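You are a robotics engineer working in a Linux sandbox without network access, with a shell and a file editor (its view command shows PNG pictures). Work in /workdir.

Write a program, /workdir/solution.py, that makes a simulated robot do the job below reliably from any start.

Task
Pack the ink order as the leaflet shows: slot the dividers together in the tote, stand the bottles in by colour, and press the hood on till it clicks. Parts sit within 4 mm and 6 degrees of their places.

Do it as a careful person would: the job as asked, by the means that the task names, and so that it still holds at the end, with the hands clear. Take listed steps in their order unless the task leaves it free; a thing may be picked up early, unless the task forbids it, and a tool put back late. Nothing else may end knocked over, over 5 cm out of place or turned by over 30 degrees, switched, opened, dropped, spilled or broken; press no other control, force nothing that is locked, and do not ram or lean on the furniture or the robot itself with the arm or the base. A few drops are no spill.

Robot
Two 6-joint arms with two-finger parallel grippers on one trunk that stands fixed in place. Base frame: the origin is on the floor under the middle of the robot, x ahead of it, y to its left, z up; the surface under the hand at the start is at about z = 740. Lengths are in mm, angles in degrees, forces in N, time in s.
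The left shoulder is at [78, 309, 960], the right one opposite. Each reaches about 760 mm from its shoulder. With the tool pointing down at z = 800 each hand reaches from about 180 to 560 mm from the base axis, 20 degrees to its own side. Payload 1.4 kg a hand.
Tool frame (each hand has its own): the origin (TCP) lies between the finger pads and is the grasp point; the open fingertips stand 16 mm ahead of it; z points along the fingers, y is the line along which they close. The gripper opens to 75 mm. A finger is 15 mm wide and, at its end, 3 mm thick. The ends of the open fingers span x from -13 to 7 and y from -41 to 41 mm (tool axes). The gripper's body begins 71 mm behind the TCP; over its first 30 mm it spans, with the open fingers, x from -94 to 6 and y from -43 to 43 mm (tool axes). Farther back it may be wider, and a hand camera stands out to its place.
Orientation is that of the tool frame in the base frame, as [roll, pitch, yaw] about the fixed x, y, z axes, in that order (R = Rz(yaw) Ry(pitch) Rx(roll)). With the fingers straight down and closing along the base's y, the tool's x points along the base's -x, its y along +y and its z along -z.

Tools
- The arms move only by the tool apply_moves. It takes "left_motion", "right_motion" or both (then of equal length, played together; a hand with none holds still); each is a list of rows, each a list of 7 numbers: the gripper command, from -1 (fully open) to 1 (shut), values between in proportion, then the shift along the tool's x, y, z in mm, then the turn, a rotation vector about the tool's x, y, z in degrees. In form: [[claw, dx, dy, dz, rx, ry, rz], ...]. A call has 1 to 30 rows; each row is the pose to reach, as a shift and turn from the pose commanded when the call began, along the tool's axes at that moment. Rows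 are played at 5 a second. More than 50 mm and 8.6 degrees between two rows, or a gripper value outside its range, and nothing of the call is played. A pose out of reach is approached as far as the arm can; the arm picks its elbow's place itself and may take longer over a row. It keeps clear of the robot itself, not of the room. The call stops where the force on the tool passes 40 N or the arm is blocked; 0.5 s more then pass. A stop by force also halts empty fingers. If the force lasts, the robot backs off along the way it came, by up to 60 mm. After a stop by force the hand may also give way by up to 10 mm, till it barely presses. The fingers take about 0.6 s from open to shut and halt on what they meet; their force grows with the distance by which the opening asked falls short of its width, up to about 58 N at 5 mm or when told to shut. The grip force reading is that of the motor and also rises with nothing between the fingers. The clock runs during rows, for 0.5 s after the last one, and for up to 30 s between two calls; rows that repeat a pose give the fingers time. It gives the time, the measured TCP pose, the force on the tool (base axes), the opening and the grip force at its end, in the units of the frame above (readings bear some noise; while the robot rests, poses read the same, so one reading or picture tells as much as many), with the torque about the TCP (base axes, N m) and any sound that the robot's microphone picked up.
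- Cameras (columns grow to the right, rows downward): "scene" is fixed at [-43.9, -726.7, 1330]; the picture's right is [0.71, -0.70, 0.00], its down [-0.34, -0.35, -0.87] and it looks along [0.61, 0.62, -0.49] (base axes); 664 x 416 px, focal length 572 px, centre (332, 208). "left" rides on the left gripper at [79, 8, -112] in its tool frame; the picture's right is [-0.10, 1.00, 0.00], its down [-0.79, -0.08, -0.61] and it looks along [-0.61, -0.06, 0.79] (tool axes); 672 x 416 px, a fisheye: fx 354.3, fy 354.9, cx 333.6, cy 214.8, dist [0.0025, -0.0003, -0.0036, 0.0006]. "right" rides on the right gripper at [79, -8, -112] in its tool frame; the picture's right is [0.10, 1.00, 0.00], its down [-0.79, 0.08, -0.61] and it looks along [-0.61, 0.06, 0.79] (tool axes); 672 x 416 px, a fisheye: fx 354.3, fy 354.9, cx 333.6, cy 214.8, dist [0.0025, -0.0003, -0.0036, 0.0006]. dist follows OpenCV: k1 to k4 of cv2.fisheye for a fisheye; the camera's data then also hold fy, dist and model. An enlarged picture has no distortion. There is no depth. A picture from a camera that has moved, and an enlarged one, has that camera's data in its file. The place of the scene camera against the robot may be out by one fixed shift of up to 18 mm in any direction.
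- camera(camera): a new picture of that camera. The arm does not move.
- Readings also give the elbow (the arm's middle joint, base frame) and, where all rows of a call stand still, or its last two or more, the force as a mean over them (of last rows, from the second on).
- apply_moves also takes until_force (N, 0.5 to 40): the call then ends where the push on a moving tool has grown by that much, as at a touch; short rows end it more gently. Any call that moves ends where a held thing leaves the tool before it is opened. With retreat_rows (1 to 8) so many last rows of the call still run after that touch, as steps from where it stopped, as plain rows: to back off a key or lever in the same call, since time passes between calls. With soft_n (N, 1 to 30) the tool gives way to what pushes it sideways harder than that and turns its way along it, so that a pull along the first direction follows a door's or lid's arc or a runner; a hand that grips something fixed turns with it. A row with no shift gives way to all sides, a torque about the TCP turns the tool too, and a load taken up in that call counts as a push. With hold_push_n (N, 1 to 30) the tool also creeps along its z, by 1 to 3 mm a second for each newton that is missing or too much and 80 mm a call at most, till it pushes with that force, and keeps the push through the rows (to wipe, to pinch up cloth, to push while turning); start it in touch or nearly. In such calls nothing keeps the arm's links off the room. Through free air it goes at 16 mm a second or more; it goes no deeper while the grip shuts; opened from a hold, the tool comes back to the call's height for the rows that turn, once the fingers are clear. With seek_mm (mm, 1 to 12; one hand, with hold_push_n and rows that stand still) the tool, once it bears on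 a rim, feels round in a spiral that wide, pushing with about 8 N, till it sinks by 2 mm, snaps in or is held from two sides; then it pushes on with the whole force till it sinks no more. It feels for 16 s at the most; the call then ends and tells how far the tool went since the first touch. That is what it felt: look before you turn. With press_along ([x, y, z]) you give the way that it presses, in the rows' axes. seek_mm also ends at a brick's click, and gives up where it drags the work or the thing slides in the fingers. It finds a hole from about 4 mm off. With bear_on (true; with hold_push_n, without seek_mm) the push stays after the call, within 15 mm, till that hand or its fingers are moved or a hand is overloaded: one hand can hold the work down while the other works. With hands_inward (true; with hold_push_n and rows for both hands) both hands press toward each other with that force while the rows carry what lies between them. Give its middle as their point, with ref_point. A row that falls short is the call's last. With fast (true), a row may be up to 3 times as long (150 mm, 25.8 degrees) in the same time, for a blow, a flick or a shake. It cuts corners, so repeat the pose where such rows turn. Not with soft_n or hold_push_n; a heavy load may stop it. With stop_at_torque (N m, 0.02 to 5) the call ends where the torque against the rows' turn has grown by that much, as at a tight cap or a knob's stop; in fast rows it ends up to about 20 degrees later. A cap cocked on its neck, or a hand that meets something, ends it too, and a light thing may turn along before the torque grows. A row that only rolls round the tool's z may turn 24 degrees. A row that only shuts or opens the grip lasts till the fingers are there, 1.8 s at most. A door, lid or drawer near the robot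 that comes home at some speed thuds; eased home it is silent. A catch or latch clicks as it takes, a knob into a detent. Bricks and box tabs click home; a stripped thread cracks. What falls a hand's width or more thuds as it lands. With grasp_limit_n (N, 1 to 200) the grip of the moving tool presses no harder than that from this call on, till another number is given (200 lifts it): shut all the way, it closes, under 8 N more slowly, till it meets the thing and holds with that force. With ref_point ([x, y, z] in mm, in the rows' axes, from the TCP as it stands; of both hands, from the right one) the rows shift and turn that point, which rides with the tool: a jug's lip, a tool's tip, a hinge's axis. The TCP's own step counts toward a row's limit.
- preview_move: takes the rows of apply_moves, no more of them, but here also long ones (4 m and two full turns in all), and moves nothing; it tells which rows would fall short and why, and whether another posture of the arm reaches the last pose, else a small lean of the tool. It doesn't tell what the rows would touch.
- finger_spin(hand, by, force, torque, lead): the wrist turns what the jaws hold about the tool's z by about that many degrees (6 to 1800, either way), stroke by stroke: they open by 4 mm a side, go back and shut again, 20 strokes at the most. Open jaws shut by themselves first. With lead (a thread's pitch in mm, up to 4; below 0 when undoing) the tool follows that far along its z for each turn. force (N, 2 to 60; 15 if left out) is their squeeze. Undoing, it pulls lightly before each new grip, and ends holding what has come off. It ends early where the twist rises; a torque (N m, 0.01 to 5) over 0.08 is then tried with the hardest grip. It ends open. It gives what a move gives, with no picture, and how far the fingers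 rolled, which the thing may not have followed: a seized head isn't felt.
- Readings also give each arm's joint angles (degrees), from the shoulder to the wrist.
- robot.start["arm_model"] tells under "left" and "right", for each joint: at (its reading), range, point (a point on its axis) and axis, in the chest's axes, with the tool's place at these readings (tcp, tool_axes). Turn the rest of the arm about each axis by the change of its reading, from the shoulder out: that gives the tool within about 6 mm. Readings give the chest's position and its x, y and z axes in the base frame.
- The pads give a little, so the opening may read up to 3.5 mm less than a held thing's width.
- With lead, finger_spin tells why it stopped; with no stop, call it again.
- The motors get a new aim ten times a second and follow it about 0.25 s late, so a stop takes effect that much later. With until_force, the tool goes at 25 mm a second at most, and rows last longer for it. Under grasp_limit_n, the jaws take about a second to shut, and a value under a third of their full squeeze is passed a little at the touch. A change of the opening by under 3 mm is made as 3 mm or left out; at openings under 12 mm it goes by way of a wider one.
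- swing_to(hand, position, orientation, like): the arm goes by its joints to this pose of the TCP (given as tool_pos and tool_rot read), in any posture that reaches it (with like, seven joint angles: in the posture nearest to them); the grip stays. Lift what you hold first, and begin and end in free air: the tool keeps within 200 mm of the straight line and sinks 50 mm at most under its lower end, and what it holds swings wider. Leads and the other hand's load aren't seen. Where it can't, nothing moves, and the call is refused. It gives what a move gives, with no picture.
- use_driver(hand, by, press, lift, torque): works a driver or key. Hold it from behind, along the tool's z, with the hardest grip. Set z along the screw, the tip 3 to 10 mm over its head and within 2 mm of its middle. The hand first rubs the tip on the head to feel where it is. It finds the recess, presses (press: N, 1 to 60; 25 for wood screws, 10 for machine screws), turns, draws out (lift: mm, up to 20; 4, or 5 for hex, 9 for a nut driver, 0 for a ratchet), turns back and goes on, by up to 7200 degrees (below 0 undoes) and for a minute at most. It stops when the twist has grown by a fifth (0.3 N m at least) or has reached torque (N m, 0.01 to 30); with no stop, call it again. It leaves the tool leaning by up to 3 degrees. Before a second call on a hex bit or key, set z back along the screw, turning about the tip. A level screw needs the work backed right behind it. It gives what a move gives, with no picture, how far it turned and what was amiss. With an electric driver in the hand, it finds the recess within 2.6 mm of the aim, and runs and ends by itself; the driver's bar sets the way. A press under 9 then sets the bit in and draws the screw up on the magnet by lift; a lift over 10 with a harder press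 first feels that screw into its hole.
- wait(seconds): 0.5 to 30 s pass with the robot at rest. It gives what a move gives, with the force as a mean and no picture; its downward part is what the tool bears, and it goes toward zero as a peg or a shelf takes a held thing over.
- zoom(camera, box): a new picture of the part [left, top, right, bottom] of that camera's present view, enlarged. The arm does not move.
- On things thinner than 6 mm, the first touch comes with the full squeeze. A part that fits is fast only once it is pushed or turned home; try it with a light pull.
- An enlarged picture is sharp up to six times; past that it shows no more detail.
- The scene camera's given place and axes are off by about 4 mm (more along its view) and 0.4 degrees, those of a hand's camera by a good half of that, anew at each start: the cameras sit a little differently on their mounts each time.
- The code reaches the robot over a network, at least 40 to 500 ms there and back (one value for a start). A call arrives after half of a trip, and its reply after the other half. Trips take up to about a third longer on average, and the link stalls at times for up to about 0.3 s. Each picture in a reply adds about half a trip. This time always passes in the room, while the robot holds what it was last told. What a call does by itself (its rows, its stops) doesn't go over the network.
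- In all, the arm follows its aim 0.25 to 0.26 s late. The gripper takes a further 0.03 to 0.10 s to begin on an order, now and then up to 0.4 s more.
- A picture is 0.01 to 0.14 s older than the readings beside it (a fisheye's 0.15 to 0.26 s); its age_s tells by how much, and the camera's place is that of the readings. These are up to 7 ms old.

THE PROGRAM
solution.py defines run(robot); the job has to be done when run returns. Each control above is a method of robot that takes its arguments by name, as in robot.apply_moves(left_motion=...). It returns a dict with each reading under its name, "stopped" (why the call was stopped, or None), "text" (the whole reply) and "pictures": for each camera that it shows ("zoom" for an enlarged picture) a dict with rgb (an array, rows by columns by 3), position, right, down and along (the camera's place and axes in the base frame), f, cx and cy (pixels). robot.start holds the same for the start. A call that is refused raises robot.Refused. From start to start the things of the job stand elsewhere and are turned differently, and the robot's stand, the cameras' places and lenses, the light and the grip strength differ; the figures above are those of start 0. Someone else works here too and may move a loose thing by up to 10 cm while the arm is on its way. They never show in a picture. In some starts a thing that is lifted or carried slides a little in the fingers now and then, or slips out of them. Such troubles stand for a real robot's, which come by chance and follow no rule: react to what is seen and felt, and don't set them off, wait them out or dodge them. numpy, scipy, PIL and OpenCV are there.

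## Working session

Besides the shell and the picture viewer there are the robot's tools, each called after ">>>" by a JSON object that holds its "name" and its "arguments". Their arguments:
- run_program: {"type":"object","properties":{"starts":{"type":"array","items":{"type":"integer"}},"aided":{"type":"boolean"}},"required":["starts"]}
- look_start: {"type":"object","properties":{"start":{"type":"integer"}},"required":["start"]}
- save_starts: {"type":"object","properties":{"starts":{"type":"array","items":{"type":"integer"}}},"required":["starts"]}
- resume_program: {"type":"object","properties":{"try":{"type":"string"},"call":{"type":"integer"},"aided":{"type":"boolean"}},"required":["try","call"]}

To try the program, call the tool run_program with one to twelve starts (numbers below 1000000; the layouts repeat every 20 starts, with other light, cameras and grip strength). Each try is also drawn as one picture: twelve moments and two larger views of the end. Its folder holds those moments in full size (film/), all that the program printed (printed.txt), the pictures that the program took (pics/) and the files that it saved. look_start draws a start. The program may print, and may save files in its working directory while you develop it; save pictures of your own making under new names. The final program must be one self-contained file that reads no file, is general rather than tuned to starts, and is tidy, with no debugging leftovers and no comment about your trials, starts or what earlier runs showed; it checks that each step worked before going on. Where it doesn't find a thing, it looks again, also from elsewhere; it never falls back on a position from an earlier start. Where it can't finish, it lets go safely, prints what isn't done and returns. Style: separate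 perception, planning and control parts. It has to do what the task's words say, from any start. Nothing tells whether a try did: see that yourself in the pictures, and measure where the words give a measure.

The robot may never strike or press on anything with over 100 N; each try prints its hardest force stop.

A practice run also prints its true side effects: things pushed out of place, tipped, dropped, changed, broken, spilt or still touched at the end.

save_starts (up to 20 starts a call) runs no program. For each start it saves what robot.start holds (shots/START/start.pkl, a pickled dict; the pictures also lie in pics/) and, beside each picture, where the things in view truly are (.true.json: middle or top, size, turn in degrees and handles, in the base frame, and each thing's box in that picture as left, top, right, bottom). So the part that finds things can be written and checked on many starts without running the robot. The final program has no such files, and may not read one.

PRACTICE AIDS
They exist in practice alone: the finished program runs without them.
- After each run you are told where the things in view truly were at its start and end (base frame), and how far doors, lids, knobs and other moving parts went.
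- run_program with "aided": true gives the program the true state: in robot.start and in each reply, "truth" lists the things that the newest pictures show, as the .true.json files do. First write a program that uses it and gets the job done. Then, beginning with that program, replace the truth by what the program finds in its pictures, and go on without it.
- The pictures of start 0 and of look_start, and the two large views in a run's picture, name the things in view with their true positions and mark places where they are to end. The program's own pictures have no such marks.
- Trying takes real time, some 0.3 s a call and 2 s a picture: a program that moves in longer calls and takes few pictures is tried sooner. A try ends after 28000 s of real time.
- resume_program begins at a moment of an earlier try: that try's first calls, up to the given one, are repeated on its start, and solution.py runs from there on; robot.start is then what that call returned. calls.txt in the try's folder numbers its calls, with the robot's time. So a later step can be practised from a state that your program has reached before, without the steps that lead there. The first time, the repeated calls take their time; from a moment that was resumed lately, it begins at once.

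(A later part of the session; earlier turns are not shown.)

>>> {"name": "run_program", "arguments": {"starts": [153,154,159,166,140,141,142,145,147,148], "aided": true}}

```text
start 153: the program ran to its end; ended at 1453 s after 704 calls; force stops 0; side effects: none; picture: runs/034_start153/film.png
truly, at the start (base frame, mm): short divider middle [546.0, 70.0, 782.0], turned -2.0 degrees; short divider middle [547.0, 108.0, 782.0], turned -2.0 degrees; short divider middle [549.0, 146.0, 782.0], turned -2.0 degrees; long divider middle [550.0, 184.0, 782.0], turned -2.0 degrees; long divider middle [551.0, 222.0, 782.0], turned -2.0 degrees; red ink bottle middle [509.0, -367.0, 791.0], turned -101.0 degrees; blue ink bottle middle [324.0, -192.0, 791.0], turned -30.0 degrees; blue ink bottle middle [444.0, -515.0, 791.0], turned -32.0 degrees; red ink bottle middle [600.0, -281.0, 791.0], turned -7.0 degrees; black ink bottle middle [408.0, -339.0, 791.0], turned -13.0 degrees; black ink bottle middle [515.0, -438.0, 791.0], turned 25.0 degrees; black ink bottle middle [384.0, -425.0, 791.0], turned 32.0 degrees; black ink bottle middle [620.0, -353.0, 791.0], turned 78.0 degrees; red ink bottle middle [515.0, -532.0, 791.0], turned 99.0 degrees; blue ink bottle middle [664.0, -544.0, 791.0], turned 110.0 degrees; blue ink bottle middle [487.0, -296.0, 791.0], turned 160.0 degrees
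truly, at the end (base frame, mm): short divider middle [534.0, -159.0, 784.0], turned 0.0 degrees; short divider middle [533.0, -59.0, 784.0], turned 1.0 degrees; short divider middle [534.0, -109.0, 784.0], turned 1.0 degrees; long divider middle [509.0, -109.0, 784.0], turned -90.0 degrees; long divider middle [559.0, -109.0, 784.0], turned -90.0 degrees; red ink bottle middle [482.0, -183.0, 799.0], turned -129.0 degrees; blue ink bottle middle [485.0, -84.0, 799.0], turned -36.0 degrees; blue ink bottle middle [585.0, -133.0, 799.0], turned 54.0 degrees; red ink bottle middle [583.0, -34.0, 799.0], turned -13.0 degrees; black ink bottle middle [533.0, -34.0, 799.0], turned 25.0 degrees; black ink bottle middle [534.0, -185.0, 799.0], turned 24.0 degrees; black ink bottle middle [535.0, -133.0, 799.0], turned 108.0 degrees; black ink bottle middle [535.0, -83.0, 799.0], turned 163.0 degrees; red ink bottle middle [585.0, -184.0, 799.0], turned -175.0 degrees; blue ink bottle middle [486.0, -135.0, 799.0], turned 149.0 degrees; blue ink bottle middle [585.0, -84.0, 799.0], turned -179.0 degrees
Setback with the black bottles: the black bottle slipped out of the fingers.
Setback with the black bottles: the black bottle slipped out of the fingers.
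Setback with the black bottles: the black bottle slipped out of the fingers.
Setback with the black bottles: the black bottle slipped out of the fingers.
Setback with the hood: the hood slipped out of the fingers.
The order is packed.
calls 700 t 1452.8 cpu 327

start 154: the program ran to its end; ended at 1558 s after 753 calls; force stops 0; side effects: none; picture: runs/034_start154/film.png
truly, at the start (base frame, mm): short divider middle [469.0, 214.0, 782.0], turned 4.0 degrees; short divider middle [466.0, 252.0, 782.0], turned 4.0 degrees; short divider middle [463.0, 290.0, 782.0], turned 4.0 degrees; long divider middle [461.0, 328.0, 782.0], turned 4.0 degrees; long divider middle [458.0, 366.0, 782.0], turned 4.0 degrees; red ink bottle middle [500.0, -212.0, 791.0], turned -92.0 degrees; blue ink bottle middle [382.0, -143.0, 791.0], turned -44.0 degrees; blue ink bottle middle [346.0, -314.0, 791.0], turned -11.0 degrees; red ink bottle middle [589.0, -140.0, 791.0], turned -24.0 degrees; black ink bottle middle [370.0, -219.0, 791.0], turned 7.0 degrees; black ink bottle middle [519.0, -282.0, 791.0], turned 23.0 degrees; black ink bottle middle [424.0, -305.0, 791.0], turned 45.0 degrees; black ink bottle middle [590.0, -214.0, 791.0], turned 71.0 degrees; red ink bottle middle [522.0, -381.0, 791.0], turned 95.0 degrees; blue ink bottle middle [706.0, -340.0, 791.0], turned 130.0 degrees; blue ink bottle middle [477.0, -136.0, 791.0], turned 148.0 degrees
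truly, at the end (base frame, mm): short divider middle [533.0, 91.0, 784.0], turned 1.0 degrees; short divider middle [533.0, 40.0, 784.0], turned 0.0 degrees; short divider middle [534.0, -10.0, 784.0], turned 0.0 degrees; long divider middle [559.0, 41.0, 784.0], turned -90.0 degrees; long divider middle [509.0, 41.0, 784.0], turned -90.0 degrees; red ink bottle middle [584.0, 115.0, 799.0], turned -47.0 degrees; blue ink bottle middle [584.0, 65.0, 799.0], turned -15.0 degrees; blue ink bottle middle [484.0, 16.0, 799.0], turned -96.0 degrees; red ink bottle middle [585.0, -33.0, 799.0], turned -22.0 degrees; black ink bottle middle [534.0, 115.0, 799.0], turned 48.0 degrees; black ink bottle middle [535.0, -34.0, 799.0], turned 75.0 degrees; black ink bottle middle [533.0, 14.0, 799.0], turned 125.0 degrees; black ink bottle middle [533.0, 65.0, 799.0], turned 125.0 degrees; red ink bottle middle [484.0, -35.0, 799.0], turned 160.0 degrees; blue ink bottle middle [483.0, 63.0, 799.0], turned 167.0 degrees; blue ink bottle middle [582.0, 15.0, 799.0], turned 146.0 degrees
Setback with the black bottles: the black bottle slipped out of the fingers.
Setback with the blue bottles: the blue bottle slipped out of the fingers.
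Setback with the blue bottles: the blue bottle slipped out of the fingers.
Setback with the blue bottles: the blue bottle slipped out of the fingers.
Setback with the hood: the hood slipped out of the fingers.
The order is packed.
calls 749 t 1557.6 cpu 332

start 159: the program ran to its end; ended at 2932 s after 1177 calls; force stops 0; side effects: none; picture: runs/034_start159/film.png
truly, at the start (base frame, mm): short divider middle [531.0, 111.0, 782.0], turned 6.0 degrees; short divider middle [527.0, 149.0, 782.0], turned 6.0 degrees; short divider middle [523.0, 187.0, 782.0], turned 6.0 degrees; long divider middle [519.0, 225.0, 782.0], turned 6.0 degrees; long divider middle [516.0, 263.0, 782.0], turned 6.0 degrees; red ink bottle middle [554.0, -312.0, 791.0], turned -101.0 degrees; blue ink bottle middle [366.0, -166.0, 791.0], turned -57.0 degrees; blue ink bottle middle [466.0, -479.0, 791.0], turned -55.0 degrees; red ink bottle middle [641.0, -236.0, 791.0], turned -30.0 degrees; black ink bottle middle [389.0, -252.0, 791.0], turned -20.0 degrees; black ink bottle middle [457.0, -299.0, 791.0], turned -11.0 degrees; black ink bottle middle [463.0, -402.0, 791.0], turned 49.0 degrees; black ink bottle middle [714.0, -319.0, 791.0], turned 56.0 degrees; red ink bottle middle [567.0, -481.0, 791.0], turned 91.0 degrees; blue ink bottle middle [715.0, -481.0, 791.0], turned 105.0 degrees; blue ink bottle middle [526.0, -244.0, 791.0], turned 167.0 degrees
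truly, at the end (base frame, mm): short divider middle [586.0, -111.0, 784.0], turned 0.0 degrees; short divider middle [586.0, -11.0, 784.0], turned 0.0 degrees; short divider middle [586.0, -61.0, 784.0], turned 1.0 degrees; long divider middle [561.0, -61.0, 784.0], turned -90.0 degrees; long divider middle [610.0, -61.0, 784.0], turned -90.0 degrees; red ink bottle middle [635.0, -136.0, 799.0], turned -179.0 degrees; blue ink bottle middle [535.0, -37.0, 799.0], turned -48.0 degrees; blue ink bottle middle [635.0, -86.0, 799.0], turned -16.0 degrees; red ink bottle middle [536.0, 13.0, 799.0], turned 3.0 degrees; black ink bottle middle [585.0, 16.0, 799.0], turned -2.0 degrees; black ink bottle middle [586.0, -35.0, 799.0], turned 47.0 degrees; black ink bottle middle [584.0, -85.0, 799.0], turned 99.0 degrees; black ink bottle middle [587.0, -137.0, 799.0], turned -19.0 degrees; red ink bottle middle [537.0, -136.0, 799.0], turned 10.0 degrees; blue ink bottle middle [535.0, -88.0, 799.0], turned 134.0 degrees; blue ink bottle middle [636.0, -36.0, 799.0], turned 159.0 degrees
Setback with the black bottles: the black bottle slipped out of the fingers.
Setback with the black bottles: the fingers did not close on the black bottle.
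Setback with the black bottles: the black bottle slipped out of the fingers.
Setback with the red bottles: the red bottle slipped out of the fingers.
Setback with the red bottles: the red bottle slipped out of the fingers.
Setback with the red bottles: the red bottle slipped out of the fingers.
Setback with the red bottles: the red bottle slipped out of the fingers.
Setback with the hood: the hood did not click.
Setback with the hood: the fingers did not close on the hood.
Setback with the hood: the hood did not click.
Setback with the hood: the hood did not click.
Setback with the hood: the hood did not click.
Setback with the hood: the hood did not click.
Setback with the hood: the hood did not click.
Setback with the hood: the hood did not click.
Setback with the hood: the hood did not click.
Setback with the hood: the hood did not click.
Setback with the hood: the hood did not click.
Setback with the hood: the hood did not click.
Setback with the hood: the hood did not click.
Setback with the hood: the hood did not click.
Setback with the hood: the hood did not click.
Setback with the hood: the hood did not click.
Setback with the hood: the hood did not click.
Setback with the hood: the hood did not click.
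Setback with the hood: the hood did not click.
Setback with the hood: the hood did not click.
Not done: the hood.
calls 1174 t 2932.2 cpu 424

start 166: the program ran to its end; ended at 1374 s after 651 calls; force stops 0; side effects: none; picture: runs/034_start166/film.png
truly, at the start (base frame, mm): short divider middle [539.0, 118.0, 782.0], turned 2.0 degrees; short divider middle [538.0, 156.0, 782.0], turned 2.0 degrees; short divider middle [537.0, 194.0, 782.0], turned 2.0 degrees; long divider middle [536.0, 232.0, 782.0], turned 2.0 degrees; long divider middle [535.0, 270.0, 782.0], turned 2.0 degrees; red ink bottle middle [513.0, -312.0, 791.0], turned -93.0 degrees; blue ink bottle middle [328.0, -159.0, 791.0], turned -45.0 degrees; blue ink bottle middle [323.0, -370.0, 791.0], turned -25.0 degrees; red ink bottle middle [590.0, -240.0, 791.0], turned -21.0 degrees; black ink bottle middle [328.0, -270.0, 791.0], turned -18.0 degrees; black ink bottle middle [515.0, -389.0, 791.0], turned 25.0 degrees; black ink bottle middle [420.0, -401.0, 791.0], turned 73.0 degrees; black ink bottle middle [590.0, -314.0, 791.0], turned 71.0 degrees; red ink bottle middle [464.0, -499.0, 791.0], turned 97.0 degrees; blue ink bottle middle [559.0, -501.0, 791.0], turned 113.0 degrees; blue ink bottle middle [414.0, -235.0, 791.0], turned 174.0 degrees
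truly, at the end (base frame, mm): short divider middle [534.0, -9.0, 784.0], turned 0.0 degrees; short divider middle [535.0, -60.0, 784.0], turned 0.0 degrees; short divider middle [534.0, -109.0, 784.0], turned 0.0 degrees; long divider middle [509.0, -59.0, 784.0], turned -90.0 degrees; long divider middle [559.0, -60.0, 784.0], turned -90.0 degrees; red ink bottle middle [484.0, -134.0, 799.0], turned -141.0 degrees; blue ink bottle middle [585.0, -84.0, 799.0], turned -56.0 degrees; blue ink bottle middle [485.0, -34.0, 799.0], turned 18.0 degrees; red ink bottle middle [586.0, -134.0, 799.0], turned -24.0 degrees; black ink bottle middle [534.0, -84.0, 799.0], turned 39.0 degrees; black ink bottle middle [535.0, -34.0, 799.0], turned 98.0 degrees; black ink bottle middle [535.0, -133.0, 799.0], turned 145.0 degrees; black ink bottle middle [534.0, 14.0, 799.0], turned 111.0 degrees; red ink bottle middle [485.0, 16.0, 799.0], turned 156.0 degrees; blue ink bottle middle [583.0, -35.0, 799.0], turned 161.0 degrees; blue ink bottle middle [486.0, -85.0, 799.0], turned -129.0 degrees
Setback with the black bottles: the black bottle slipped out of the fingers.
Setback with the black bottles: the black bottle slipped out of the fingers.
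Setback with the blue bottles: the blue bottle slipped out of the fingers.
Setback with the blue bottles: the blue bottle slipped out of the fingers.
Setback with the blue bottles: the blue bottle slipped out of the fingers.
Setback with the blue bottles: the blue bottle slipped out of the fingers.
The order is packed.
calls 648 t 1374.1 cpu 322

start 140: the program ran to its end; ended at 1460 s after 705 calls; force stops 0; side effects: none; picture: runs/034_start140/film.png
truly, at the start (base frame, mm): short divider middle [563.0, 147.0, 782.0], turned 1.0 degrees; short divider middle [562.0, 185.0, 782.0], turned 1.0 degrees; short divider middle [562.0, 223.0, 782.0], turned 1.0 degrees; long divider middle [561.0, 261.0, 782.0], turned 1.0 degrees; long divider middle [561.0, 299.0, 782.0], turned 1.0 degrees; red ink bottle middle [515.0, -264.0, 791.0], turned -90.0 degrees; blue ink bottle middle [353.0, -134.0, 791.0], turned -54.0 degrees; blue ink bottle middle [366.0, -344.0, 791.0], turned -42.0 degrees; red ink bottle middle [631.0, -183.0, 791.0], turned 4.0 degrees; black ink bottle middle [378.0, -223.0, 791.0], turned -15.0 degrees; black ink bottle middle [515.0, -338.0, 791.0], turned 25.0 degrees; black ink bottle middle [440.0, -338.0, 791.0], turned 48.0 degrees; black ink bottle middle [619.0, -271.0, 791.0], turned 86.0 degrees; red ink bottle middle [436.0, -426.0, 791.0], turned 61.0 degrees; blue ink bottle middle [570.0, -437.0, 791.0], turned 141.0 degrees; blue ink bottle middle [459.0, -178.0, 791.0], turned 128.0 degrees
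truly, at the end (base frame, mm): short divider middle [534.0, 41.0, 784.0], turned 1.0 degrees; short divider middle [534.0, -10.0, 784.0], turned 0.0 degrees; short divider middle [534.0, -60.0, 784.0], turned -1.0 degrees; long divider middle [509.0, -9.0, 784.0], turned -90.0 degrees; long divider middle [559.0, -10.0, 784.0], turned -90.0 degrees; red ink bottle middle [483.0, 66.0, 799.0], turned -53.0 degrees; blue ink bottle middle [583.0, 13.0, 799.0], turned -49.0 degrees; blue ink bottle middle [583.0, -35.0, 799.0], turned -13.0 degrees; red ink bottle middle [582.0, -85.0, 799.0], turned 3.0 degrees; black ink bottle middle [533.0, -84.0, 799.0], turned -25.0 degrees; black ink bottle middle [533.0, -34.0, 799.0], turned 106.0 degrees; black ink bottle middle [534.0, 65.0, 799.0], turned 101.0 degrees; black ink bottle middle [533.0, 14.0, 799.0], turned 147.0 degrees; red ink bottle middle [582.0, 65.0, 799.0], turned 78.0 degrees; blue ink bottle middle [485.0, 16.0, 799.0], turned -169.0 degrees; blue ink bottle middle [485.0, -33.0, 799.0], turned 70.0 degrees
Setback with the black bottles: the black bottle slipped out of the fingers.
Setback with the black bottles: the black bottle slipped out of the fingers.
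Setback with the black bottles: the black bottle slipped out of the fingers.
Setback with the blue bottles: the blue bottle slipped out of the fingers.
Setback with the blue bottles: the blue bottle slipped out of the fingers.
The order is packed.
calls 702 t 1460.2 cpu 339

start 141: the program ran to its end; ended at 1349 s after 694 calls; force stops 0; side effects: none; picture: runs/034_start141/film.png
truly, at the start (base frame, mm): short divider middle [526.0, 156.0, 782.0], turned 7.0 degrees; short divider middle [522.0, 194.0, 782.0], turned 7.0 degrees; short divider middle [517.0, 232.0, 782.0], turned 7.0 degrees; long divider middle [512.0, 269.0, 782.0], turned 7.0 degrees; long divider middle [507.0, 307.0, 782.0], turned 7.0 degrees; red ink bottle middle [511.0, -264.0, 791.0], turned -87.0 degrees; blue ink bottle middle [328.0, -131.0, 791.0], turned -31.0 degrees; blue ink bottle middle [435.0, -421.0, 791.0], turned -42.0 degrees; red ink bottle middle [613.0, -183.0, 791.0], turned -4.0 degrees; black ink bottle middle [421.0, -195.0, 791.0], turned -31.0 degrees; black ink bottle middle [515.0, -343.0, 791.0], turned 25.0 degrees; black ink bottle middle [380.0, -303.0, 791.0], turned 77.0 degrees; black ink bottle middle [594.0, -266.0, 791.0], turned 82.0 degrees; red ink bottle middle [512.0, -438.0, 791.0], turned 112.0 degrees; blue ink bottle middle [666.0, -398.0, 791.0], turned 96.0 degrees; blue ink bottle middle [521.0, -197.0, 791.0], turned 145.0 degrees
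truly, at the end (base frame, mm): short divider middle [534.0, 41.0, 784.0], turned 0.0 degrees; short divider middle [534.0, -10.0, 784.0], turned -1.0 degrees; short divider middle [534.0, -59.0, 784.0], turned -2.0 degrees; long divider middle [509.0, -9.0, 784.0], turned -90.0 degrees; long divider middle [559.0, -9.0, 784.0], turned -90.0 degrees; red ink bottle middle [486.0, -82.0, 799.0], turned -118.0 degrees; blue ink bottle middle [485.0, -35.0, 799.0], turned -10.0 degrees; blue ink bottle middle [483.0, 15.0, 799.0], turned 7.0 degrees; red ink bottle middle [583.0, -84.0, 799.0], turned -12.0 degrees; black ink bottle middle [533.0, -85.0, 799.0], turned 144.0 degrees; black ink bottle middle [535.0, -34.0, 799.0], turned 103.0 degrees; black ink bottle middle [535.0, 66.0, 799.0], turned 116.0 degrees; black ink bottle middle [532.0, 14.0, 799.0], turned 142.0 degrees; red ink bottle middle [586.0, 65.0, 799.0], turned 173.0 degrees; blue ink bottle middle [584.0, 17.0, 799.0], turned 133.0 degrees; blue ink bottle middle [584.0, -37.0, 799.0], turned 162.0 degrees
Setback with the black bottles: the black bottle slipped out of the fingers.
Setback with the black bottles: the black bottle is not where it was.
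Setback with the hood: the hood slipped out of the fingers.
The order is packed.
calls 693 t 1349.3 cpu 360

start 142: the program ran to its end; ended at 2254 s after 943 calls; force stops 0; side effects: none; picture: runs/034_start142/film.png
truly, at the start (base frame, mm): short divider middle [525.0, 161.0, 782.0], turned -2.0 degrees; short divider middle [526.0, 199.0, 782.0], turned -2.0 degrees; short divider middle [527.0, 237.0, 782.0], turned -2.0 degrees; long divider middle [528.0, 275.0, 782.0], turned -2.0 degrees; long divider middle [529.0, 313.0, 782.0], turned -2.0 degrees; red ink bottle middle [515.0, -264.0, 791.0], turned -90.0 degrees; blue ink bottle middle [335.0, -121.0, 791.0], turned -94.0 degrees; blue ink bottle middle [341.0, -345.0, 791.0], turned -48.0 degrees; red ink bottle middle [594.0, -191.0, 791.0], turned -17.0 degrees; black ink bottle middle [344.0, -187.0, 791.0], turned -13.0 degrees; black ink bottle middle [385.0, -263.0, 791.0], turned 24.0 degrees; black ink bottle middle [420.0, -379.0, 791.0], turned 40.0 degrees; black ink bottle middle [598.0, -260.0, 791.0], turned 83.0 degrees; red ink bottle middle [495.0, -414.0, 791.0], turned 110.0 degrees; blue ink bottle middle [691.0, -286.0, 791.0], turned 92.0 degrees; blue ink bottle middle [508.0, -200.0, 791.0], turned 111.0 degrees
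truly, at the end (base frame, mm): short divider middle [534.0, 41.0, 784.0], turned 3.0 degrees; short divider middle [534.0, -9.0, 784.0], turned 1.0 degrees; short divider middle [534.0, -60.0, 784.0], turned 2.0 degrees; long divider middle [559.0, -8.0, 784.0], turned -90.0 degrees; long divider middle [509.0, -10.0, 784.0], turned -90.0 degrees; red ink bottle middle [483.0, 63.0, 799.0], turned -50.0 degrees; blue ink bottle middle [585.0, -34.0, 799.0], turned -116.0 degrees; blue ink bottle middle [483.0, 15.0, 799.0], turned -11.0 degrees; red ink bottle middle [681.0, 21.0, 761.0], turned 166.0 degrees; black ink bottle middle [535.0, -84.0, 799.0], turned 108.0 degrees; black ink bottle middle [534.0, 16.0, 799.0], turned 87.0 degrees; black ink bottle middle [534.0, 67.0, 799.0], turned 89.0 degrees; black ink bottle middle [534.0, -35.0, 799.0], turned 140.0 degrees; red ink bottle middle [583.0, 66.0, 799.0], turned 115.0 degrees; blue ink bottle middle [482.0, -37.0, 799.0], turned 96.0 degrees; blue ink bottle middle [585.0, 17.0, 799.0], turned 128.0 degrees
Setback with the black bottles: the black bottle slipped out of the fingers.
Setback with the black bottles: the black bottle slipped out of the fingers.
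Setback with the black bottles: a black bottle was not found.
Setback with the black bottles: a black bottle was not found.
Setback with the black bottles: the fingers did not close on the black bottle.
Setback with the blue bottles: the blue bottle slipped out of the fingers.
Setback with the red bottles: the red bottle slipped out of the fingers.
Setback with the red bottles: no way was found to put a red bottle in.
Setback with the red bottles: no way was found to put a red bottle in.
Setback with the red bottles: no way was found to put a red bottle in.
Setback with the red bottles: no way was found to put a red bottle in.
Setback with the red bottles: no way was found to put a red bottle in.
Setback with the red bottles: no way was found to put a red bottle in.
Setback with the red bottles: no way was found to put a red bottle in.
Setback with the red bottles: no way was found to put a red bottle in.
Setback with the red bottles: no way was found to put a red bottle in.
Setback with the red bottles: no way was found to put a red bottle in.
Setback with the red bottles: no way was found to put a red bottle in.
Setback with the red bottles: no way was found to put a red bottle in.
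Setback with the red bottles: no way was found to put a red bottle in.
Setback with the red bottles: no way was found to put a red bottle in.
Setback with the red bottles: no way was found to put a red bottle in.
Setback with the red bottles: no way was found to put a red bottle in.
Setback with the red bottles: no way was found to put a red bottle in.
Setback with the red bottles: no way was found to put a red bottle in.
Setback with the red bottles: no way was found to put a red bottle in.
Not done: the red bottles, the hood.
calls 940 t 2254.2 cpu 711

start 145: the program ran to its end; ended at 1397 s after 765 calls; force stops 0; side effects: none; picture: runs/034_start145/film.png
truly, at the start (base frame, mm): short divider middle [538.0, 155.0, 782.0], turned -7.0 degrees; short divider middle [543.0, 193.0, 782.0], turned -7.0 degrees; short divider middle [548.0, 231.0, 782.0], turned -7.0 degrees; long divider middle [552.0, 269.0, 782.0], turned -7.0 degrees; long divider middle [557.0, 306.0, 782.0], turned -7.0 degrees; red ink bottle middle [508.0, -263.0, 791.0], turned -95.0 degrees; blue ink bottle middle [378.0, -137.0, 791.0], turned -62.0 degrees; blue ink bottle middle [356.0, -277.0, 791.0], turned -55.0 degrees; red ink bottle middle [607.0, -180.0, 791.0], turned -1.0 degrees; black ink bottle middle [439.0, -248.0, 791.0], turned -13.0 degrees; black ink bottle middle [515.0, -338.0, 791.0], turned 25.0 degrees; black ink bottle middle [435.0, -328.0, 791.0], turned 45.0 degrees; black ink bottle middle [579.0, -262.0, 791.0], turned 78.0 degrees; red ink bottle middle [466.0, -416.0, 791.0], turned 92.0 degrees; blue ink bottle middle [559.0, -452.0, 791.0], turned 129.0 degrees; blue ink bottle middle [536.0, -191.0, 791.0], turned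 145.0 degrees
truly, at the end (base frame, mm): short divider middle [534.0, 41.0, 784.0], turned 2.0 degrees; short divider middle [534.0, -10.0, 784.0], turned 0.0 degrees; short divider middle [534.0, -60.0, 784.0], turned 0.0 degrees; long divider middle [559.0, -9.0, 784.0], turned -90.0 degrees; long divider middle [509.0, -9.0, 784.0], turned -90.0 degrees; red ink bottle middle [484.0, -85.0, 799.0], turned -95.0 degrees; blue ink bottle middle [485.0, 15.0, 799.0], turned -62.0 degrees; blue ink bottle middle [583.0, -36.0, 799.0], turned -40.0 degrees; red ink bottle middle [584.0, -86.0, 799.0], turned -3.0 degrees; black ink bottle middle [534.0, 64.0, 799.0], turned 16.0 degrees; black ink bottle middle [532.0, -36.0, 799.0], turned 104.0 degrees; black ink bottle middle [535.0, -86.0, 799.0], turned 126.0 degrees; black ink bottle middle [535.0, 13.0, 799.0], turned 135.0 degrees; red ink bottle middle [582.0, 66.0, 799.0], turned 113.0 degrees; blue ink bottle middle [485.0, -33.0, 799.0], turned -159.0 degrees; blue ink bottle middle [584.0, 15.0, 799.0], turned 163.0 degrees
Setback with the black bottles: the black bottle slipped out of the fingers.
Setback with the blue bottles: the blue bottle slipped out of the fingers.
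Setback with the blue bottles: the blue bottle slipped out of the fingers.
Setback with the blue bottles: the blue bottle slipped out of the fingers.
Setback with the hood: the hood slipped out of the fingers.
The order is packed.
calls 761 t 1396.8 cpu 385

start 147: the program ran to its end; ended at 1866 s after 814 calls; force stops 0; side effects: none; picture: runs/034_start147/film.png
truly, at the start (base frame, mm): short divider middle [521.0, 166.0, 782.0], turned -11.0 degrees; short divider middle [528.0, 203.0, 782.0], turned -11.0 degrees; short divider middle [535.0, 240.0, 782.0], turned -11.0 degrees; long divider middle [543.0, 278.0, 782.0], turned -11.0 degrees; long divider middle [550.0, 315.0, 782.0], turned -11.0 degrees; red ink bottle middle [503.0, -264.0, 791.0], turned -96.0 degrees; blue ink bottle middle [394.0, -119.0, 791.0], turned -68.0 degrees; blue ink bottle middle [413.0, -426.0, 791.0], turned -66.0 degrees; red ink bottle middle [673.0, -186.0, 791.0], turned -20.0 degrees; black ink bottle middle [360.0, -194.0, 791.0], turned 18.0 degrees; black ink bottle middle [518.0, -337.0, 791.0], turned 19.0 degrees; black ink bottle middle [328.0, -321.0, 791.0], turned 43.0 degrees; black ink bottle middle [671.0, -275.0, 791.0], turned 60.0 degrees; red ink bottle middle [405.0, -326.0, 791.0], turned 115.0 degrees; blue ink bottle middle [625.0, -456.0, 791.0], turned 83.0 degrees; blue ink bottle middle [506.0, -181.0, 791.0], turned 142.0 degrees
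truly, at the end (base frame, mm): short divider middle [534.0, -10.0, 784.0], turned 0.0 degrees; short divider middle [535.0, -60.0, 784.0], turned 0.0 degrees; short divider middle [534.0, 40.0, 784.0], turned 0.0 degrees; long divider middle [560.0, -11.0, 784.0], turned -90.0 degrees; long divider middle [510.0, -11.0, 784.0], turned -90.0 degrees; red ink bottle middle [587.0, -84.0, 799.0], turned -71.0 degrees; blue ink bottle middle [584.0, -36.0, 799.0], turned -85.0 degrees; blue ink bottle middle [584.0, 16.0, 799.0], turned -18.0 degrees; red ink bottle middle [584.0, 66.0, 799.0], turned 46.0 degrees; black ink bottle middle [533.0, 64.0, 799.0], turned 38.0 degrees; black ink bottle middle [536.0, -84.0, 799.0], turned 45.0 degrees; black ink bottle middle [533.0, 13.0, 799.0], turned 120.0 degrees; black ink bottle middle [535.0, -34.0, 799.0], turned -97.0 degrees; red ink bottle middle [486.0, -83.0, 799.0], turned 86.0 degrees; blue ink bottle middle [485.0, -35.0, 799.0], turned 147.0 degrees; blue ink bottle middle [485.0, 15.0, 799.0], turned 161.0 degrees
Setback with the black bottles: the black bottle slipped out of the fingers.
Setback with the black bottles: the black bottle slipped out of the fingers.
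Setback with the black bottles: no way was found to put a black bottle in.
Setback with the blue bottles: the blue bottle slipped out of the fingers.
Setback with the blue bottles: the blue bottle slipped out of the fingers.
Setback with the blue bottles: the blue bottle slipped out of the fingers.
Setback with the hood: the hood slipped out of the fingers.
The order is packed.
calls 810 t 1866.0 cpu 526

start 148: the program ran to its end; ended at 1404 s after 752 calls; force stops 0; side effects: none; picture: runs/034_start148/film.png
truly, at the start (base frame, mm): short divider middle [510.0, 169.0, 782.0], turned -5.0 degrees; short divider middle [514.0, 207.0, 782.0], turned -5.0 degrees; short divider middle [517.0, 245.0, 782.0], turned -5.0 degrees; long divider middle [520.0, 283.0, 782.0], turned -5.0 degrees; long divider middle [524.0, 321.0, 782.0], turned -5.0 degrees; red ink bottle middle [509.0, -262.0, 791.0], turned -94.0 degrees; blue ink bottle middle [362.0, -120.0, 791.0], turned -93.0 degrees; blue ink bottle middle [351.0, -355.0, 791.0], turned -71.0 degrees; red ink bottle middle [634.0, -176.0, 791.0], turned -24.0 degrees; black ink bottle middle [392.0, -230.0, 791.0], turned 2.0 degrees; black ink bottle middle [515.0, -338.0, 791.0], turned 25.0 degrees; black ink bottle middle [430.0, -361.0, 791.0], turned 46.0 degrees; black ink bottle middle [635.0, -265.0, 791.0], turned 85.0 degrees; red ink bottle middle [514.0, -436.0, 791.0], turned 88.0 degrees; blue ink bottle middle [598.0, -450.0, 791.0], turned 119.0 degrees; blue ink bottle middle [516.0, -190.0, 791.0], turned 135.0 degrees
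truly, at the end (base frame, mm): short divider middle [534.0, 41.0, 784.0], turned -2.0 degrees; short divider middle [535.0, -10.0, 784.0], turned -1.0 degrees; short divider middle [535.0, -60.0, 784.0], turned -1.0 degrees; long divider middle [560.0, -10.0, 784.0], turned -90.0 degrees; long divider middle [510.0, -9.0, 784.0], turned -90.0 degrees; red ink bottle middle [585.0, -84.0, 799.0], turned -82.0 degrees; blue ink bottle middle [583.0, 13.0, 799.0], turned -95.0 degrees; blue ink bottle middle [486.0, 16.0, 799.0], turned -15.0 degrees; red ink bottle middle [486.0, -84.0, 799.0], turned 32.0 degrees; black ink bottle middle [535.0, 67.0, 799.0], turned 34.0 degrees; black ink bottle middle [535.0, 16.0, 799.0], turned 109.0 degrees; black ink bottle middle [536.0, -84.0, 799.0], turned 90.0 degrees; black ink bottle middle [535.0, -36.0, 799.0], turned 138.0 degrees; red ink bottle middle [486.0, 67.0, 799.0], turned 157.0 degrees; blue ink bottle middle [586.0, -33.0, 799.0], turned 161.0 degrees; blue ink bottle middle [485.0, -35.0, 799.0], turned 92.0 degrees
Setback with the black bottles: the black bottle slipped out of the fingers.
Setback with the black bottles: the black bottle slipped out of the fingers.
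Setback with the black bottles: the black bottle slipped out of the fingers.
Setback with the black bottles: the black bottle slipped out of the fingers.
Setback with the hood: the hood slipped out of the fingers.
The order is packed.
calls 748 t 1403.5 cpu 362
```

```bash
cd /workdir; ls runs | tail -15; grep -n -E "hood|push|heard|!!" runs/034_start159/log.txt | tail -80 | cut -c1-260
```

```text
033_start139
033_start143
033_start144
033_start146
033_start150
034_start140
034_start141
034_start142
034_start145
034_start147
034_start148
034_start153
034_start154
034_start159
034_start166
3004:  push 0 tip[-53.1 -86.5 262.9] F[2.4 0.8 0.8] dq[1.6 -12.6 10.0 -4.9 3.4 -0.2]
3007:!! Setback with the hood: the hood did not click. call 1035 t 2479
3013:  hood [-3.2 1.0 0.0 -0.4 0.2 -179.9] in hand [1.0 3.2 49.2 0.1 -0.3 90.1]
3018:  hood [-2.1 1.7 0.9 0.0 0.6 -179.9] in hand [1.7 2.1 50.1 -0.3 -0.3 90.1]
3019:== press_hood call 1041 t 2495
3027:  push 6 tip[0.5 78.8 119.4] F[-0.5 0.3 7.7] dq[-0.0 -0.2 0.8 -0.9 0.1 -0.1]
3029:  push 6 tip[-19.6 -77.1 202.2] F[0.1 -0.6 -0.5] dq[1.8 -4.4 3.1 2.2 3.2 -0.2]
3031:  push 10 tip[0.3 80.0 117.2] F[-1.1 1.6 11.5] dq[-0.1 -0.1 0.6 -0.5 0.1 -0.2]
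3033:  push 10 tip[-31.5 -81.7 213.8] F[-2.1 -0.3 -0.1] dq[1.8 -4.5 4.2 4.3 3.3 -0.3]
3035:  push 14 tip[-1.6 80.2 115.6] F[-1.8 1.5 17.6] dq[-0.1 -0.2 0.7 -0.0 0.1 -0.1]
3037:  push 14 tip[-39.5 -84.7 205.8] F[0.6 -0.3 -0.4] dq[1.7 -3.0 5.3 5.5 3.3 -0.4]
3039:  push 18 tip[4.7 77.3 122.2] F[1.8 -0.4 0.5] dq[-0.1 -0.4 -0.0 -0.9 0.3 -0.1]
3041:  push 0 tip[2.9 78.2 121.6] F[-0.2 0.4 1.2] dq[-0.0 -0.1 0.1 0.4 -0.1 -0.0]
3043:  push 0 tip[-55.8 -85.7 260.4] F[2.0 0.7 1.2] dq[1.7 -13.2 12.1 -6.0 3.5 -0.0]
3046:!! Setback with the hood: the hood did not click. call 1058 t 2554
3052:  hood [-3.6 1.3 0.3 0.7 -0.1 179.9] in hand [1.3 3.6 49.5 0.3 -0.4 89.9]
3057:  hood [-2.1 2.6 1.1 -0.1 -1.1 179.9] in hand [2.6 2.1 50.3 -0.6 -0.5 89.9]
3058:== press_hood call 1064 t 2570
3066:  push 6 tip[0.3 78.6 119.4] F[-0.3 1.2 6.9] dq[-0.0 0.0 0.4 -0.4 0.1 -0.1]
3068:  push 6 tip[-20.5 -76.9 202.0] F[-0.5 -0.6 -0.8] dq[1.8 -4.2 2.2 3.1 3.1 -0.2]
3070:  push 10 tip[-0.8 78.9 117.1] F[-3.0 0.9 12.7] dq[0.0 -0.1 0.6 -0.4 0.2 -0.1]
3072:  push 10 tip[-31.0 -80.9 212.4] F[-1.8 -1.0 0.6] dq[1.8 -4.4 4.4 4.0 3.2 -0.2]
3074:  push 14 tip[-2.0 80.0 115.4] F[-1.1 0.2 17.9] dq[0.0 -0.3 0.8 -0.2 0.2 -0.0]
3076:  push 14 tip[-38.9 -84.0 206.2] F[-1.2 -0.6 -0.4] dq[1.7 -2.0 3.0 7.0 3.2 -0.3]
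3078:  push 18 tip[3.5 77.3 122.0] F[0.3 -1.0 0.8] dq[0.0 -0.6 0.2 -0.9 0.3 -0.1]
3080:  push 0 tip[2.4 77.5 121.7] F[-0.5 1.0 0.8] dq[0.0 -0.1 0.2 0.1 0.0 0.0]
3082:  push 0 tip[-54.9 -84.3 265.1] F[2.2 0.6 -0.3] dq[1.7 -12.8 10.7 -4.7 3.2 -0.2]
3085:!! Setback with the hood: the hood did not click. call 1081 t 2628
3091:  hood [-4.3 2.0 -0.4 0.8 -0.8 179.5] in hand [2.0 4.3 48.8 -0.0 -0.8 89.5]
3096:  hood [-2.2 2.9 0.8 0.2 -1.2 179.9] in hand [2.9 2.2 50.0 -0.5 -0.7 89.9]
3097:== press_hood call 1087 t 2645
3105:  push 6 tip[0.6 79.4 119.3] F[-1.3 1.3 5.6] dq[-0.1 -0.0 0.5 -0.5 0.1 -0.0]
3107:  push 6 tip[-19.2 -78.5 202.4] F[-0.9 -0.9 -0.8] dq[1.7 -3.4 1.0 3.9 3.4 -0.3]
3109:  push 10 tip[-1.1 78.9 117.3] F[-2.1 0.9 10.5] dq[0.1 0.1 0.2 0.1 0.3 -0.1]
3111:  push 10 tip[-30.3 -82.2 214.4] F[-1.3 -0.6 -0.6] dq[1.7 -3.8 2.9 5.1 3.4 -0.2]
3113:  push 14 tip[-2.3 80.3 115.7] F[-1.8 0.8 16.5] dq[-0.0 -0.0 0.0 0.7 0.2 -0.2]
3115:  push 14 tip[-40.2 -85.5 207.7] F[-1.3 -0.6 -0.2] dq[1.7 -2.4 3.9 6.8 3.3 -0.3]
3117:  push 18 tip[4.1 77.9 121.9] F[1.2 -0.4 0.2] dq[-0.0 -0.4 -0.1 -0.7 0.4 -0.1]
3119:  push 0 tip[2.8 78.5 121.6] F[-1.1 -0.3 1.5] dq[-0.0 -0.1 0.1 0.3 -0.0 0.1]
3121:  push 0 tip[-57.6 -88.4 264.1] F[0.1 0.3 0.3] dq[1.5 -13.2 11.8 -5.0 3.4 -0.2]
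3124:!! Setback with the hood: the hood did not click. call 1104 t 2703
3130:  hood [-3.3 1.4 0.3 0.7 -0.3 179.9] in hand [1.4 3.3 49.5 0.2 -0.5 89.9]
3135:  hood [-2.4 3.2 0.6 0.1 -1.2 179.9] in hand [3.2 2.4 49.8 -0.5 -0.6 89.9]
3136:== press_hood call 1110 t 2720
3144:  push 6 tip[-0.3 78.6 119.6] F[-2.6 1.8 6.8] dq[0.0 0.2 -0.1 0.2 0.1 -0.1]
3146:  push 6 tip[-20.4 -77.1 199.8] F[2.3 1.9 0.8] dq[1.8 -3.5 1.6 3.5 3.1 -0.0]
3148:  push 10 tip[-1.5 78.9 117.4] F[-0.7 0.7 12.8] dq[0.1 0.1 0.2 0.2 0.2 -0.1]
3150:  push 10 tip[-32.4 -81.7 211.1] F[-2.4 -1.4 -1.6] dq[1.7 -3.5 2.4 5.9 3.0 -0.1]
3152:  push 14 tip[-2.3 79.8 115.5] F[-1.2 1.2 18.3] dq[0.0 -0.2 0.4 0.3 0.2 -0.1]
3154:  push 14 tip[-41.0 -84.6 205.5] F[-2.1 -1.4 -0.4] dq[1.7 -1.2 1.3 8.6 3.1 -0.0]
3156:  push 18 tip[2.6 77.2 122.0] F[0.9 0.6 0.0] dq[0.1 -0.6 0.2 -0.6 0.3 -0.1]
3158:  push 0 tip[1.7 77.4 121.7] F[0.4 -1.3 1.2] dq[-0.0 0.1 -0.2 0.4 -0.1 -0.0]
3160:  push 0 tip[-57.6 -86.3 260.5] F[2.0 0.2 0.5] dq[1.6 -11.8 9.5 -3.4 3.4 -0.0]
3163:!! Setback with the hood: the hood did not click. call 1127 t 2778
3169:  hood [-3.2 1.0 0.4 0.6 -0.3 179.9] in hand [1.0 3.2 49.6 0.1 -0.5 89.9]
3174:  hood [-2.2 2.7 0.9 0.1 -1.2 179.9] in hand [2.7 2.2 50.1 -0.6 -0.6 89.9]
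3175:== press_hood call 1133 t 2794
3183:  push 6 tip[0.5 78.2 119.4] F[-1.8 1.5 6.9] dq[-0.0 -0.1 0.7 -0.8 0.0 -0.1]
3185:  push 6 tip[-21.4 -77.4 202.2] F[-0.5 -0.5 -0.9] dq[1.8 -3.0 0.1 5.0 3.1 -0.2]
3187:  push 10 tip[-0.2 79.3 117.2] F[-1.8 0.3 11.7] dq[-0.0 0.0 0.4 -0.3 0.2 -0.1]
3189:  push 10 tip[-31.9 -81.3 214.0] F[-0.9 -0.3 0.3] dq[1.7 -3.1 1.6 6.3 3.0 -0.4]
3191:  push 14 tip[-1.7 80.2 115.5] F[-1.1 0.4 17.3] dq[-0.1 -0.2 0.5 0.1 0.1 -0.1]
3193:  push 14 tip[-42.0 -84.9 208.3] F[0.1 -0.4 0.9] dq[1.7 -1.2 1.2 8.9 2.9 -0.4]
3195:  push 18 tip[3.7 78.5 121.7] F[0.9 -0.4 0.2] dq[-0.1 -0.4 -0.3 -0.3 0.2 -0.1]
3197:  push 0 tip[3.2 78.5 121.5] F[1.3 0.4 0.9] dq[0.0 -0.0 0.0 0.1 0.0 0.0]
3199:  push 0 tip[-62.4 -87.1 262.1] F[2.1 0.9 0.2] dq[1.8 -13.2 12.2 -4.4 3.5 -0.2]
3202:!! Setback with the hood: the hood did not click. call 1150 t 2852
3208:  hood [-2.9 1.2 0.6 -0.5 0.3 -180.0] in hand [1.2 2.9 49.8 0.1 -0.4 90.0]
3213:  hood [-2.3 3.3 0.0 0.2 -0.6 179.9] in hand [3.3 2.3 49.2 -0.2 -0.4 89.9]
3214:== press_hood call 1156 t 2868
3222:  push 6 tip[0.1 78.6 119.4] F[-1.0 1.1 6.3] dq[-0.0 -0.0 0.5 -0.5 0.1 -0.0]
3224:  push 6 tip[-23.6 -78.3 198.2] F[-0.5 -0.4 -0.8] dq[1.8 -3.0 0.9 4.9 3.1 -0.1]
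3226:  push 10 tip[-0.3 79.8 117.3] F[-1.4 0.9 11.6] dq[-0.1 0.0 0.3 -0.0 0.1 -0.1]
3228:  push 10 tip[-33.0 -81.8 209.8] F[-1.4 -0.1 -0.2] dq[1.7 -2.9 1.1 6.9 3.0 -0.2]
3230:  push 14 tip[4.3 77.4 123.3] F[-0.1 0.1 0.9] dq[-0.1 -0.3 -0.3 -0.6 0.1 -0.1]
3232:  push 0 tip[3.1 77.6 122.4] F[0.7 0.1 -0.2] dq[0.1 0.0 0.0 0.3 0.1 0.0]
3234:  push 0 tip[-53.2 -83.1 266.4] F[2.1 0.5 1.3] dq[1.9 -11.7 8.8 -2.7 3.7 0.0]
3237:!! Setback with the hood: the hood did not click. call 1171 t 2922
3241:!! Not done: the hood. call 1174 t 2932
3242:!! calls 1174 t 2932.2 cpu 424 call 1174 t 2932
```

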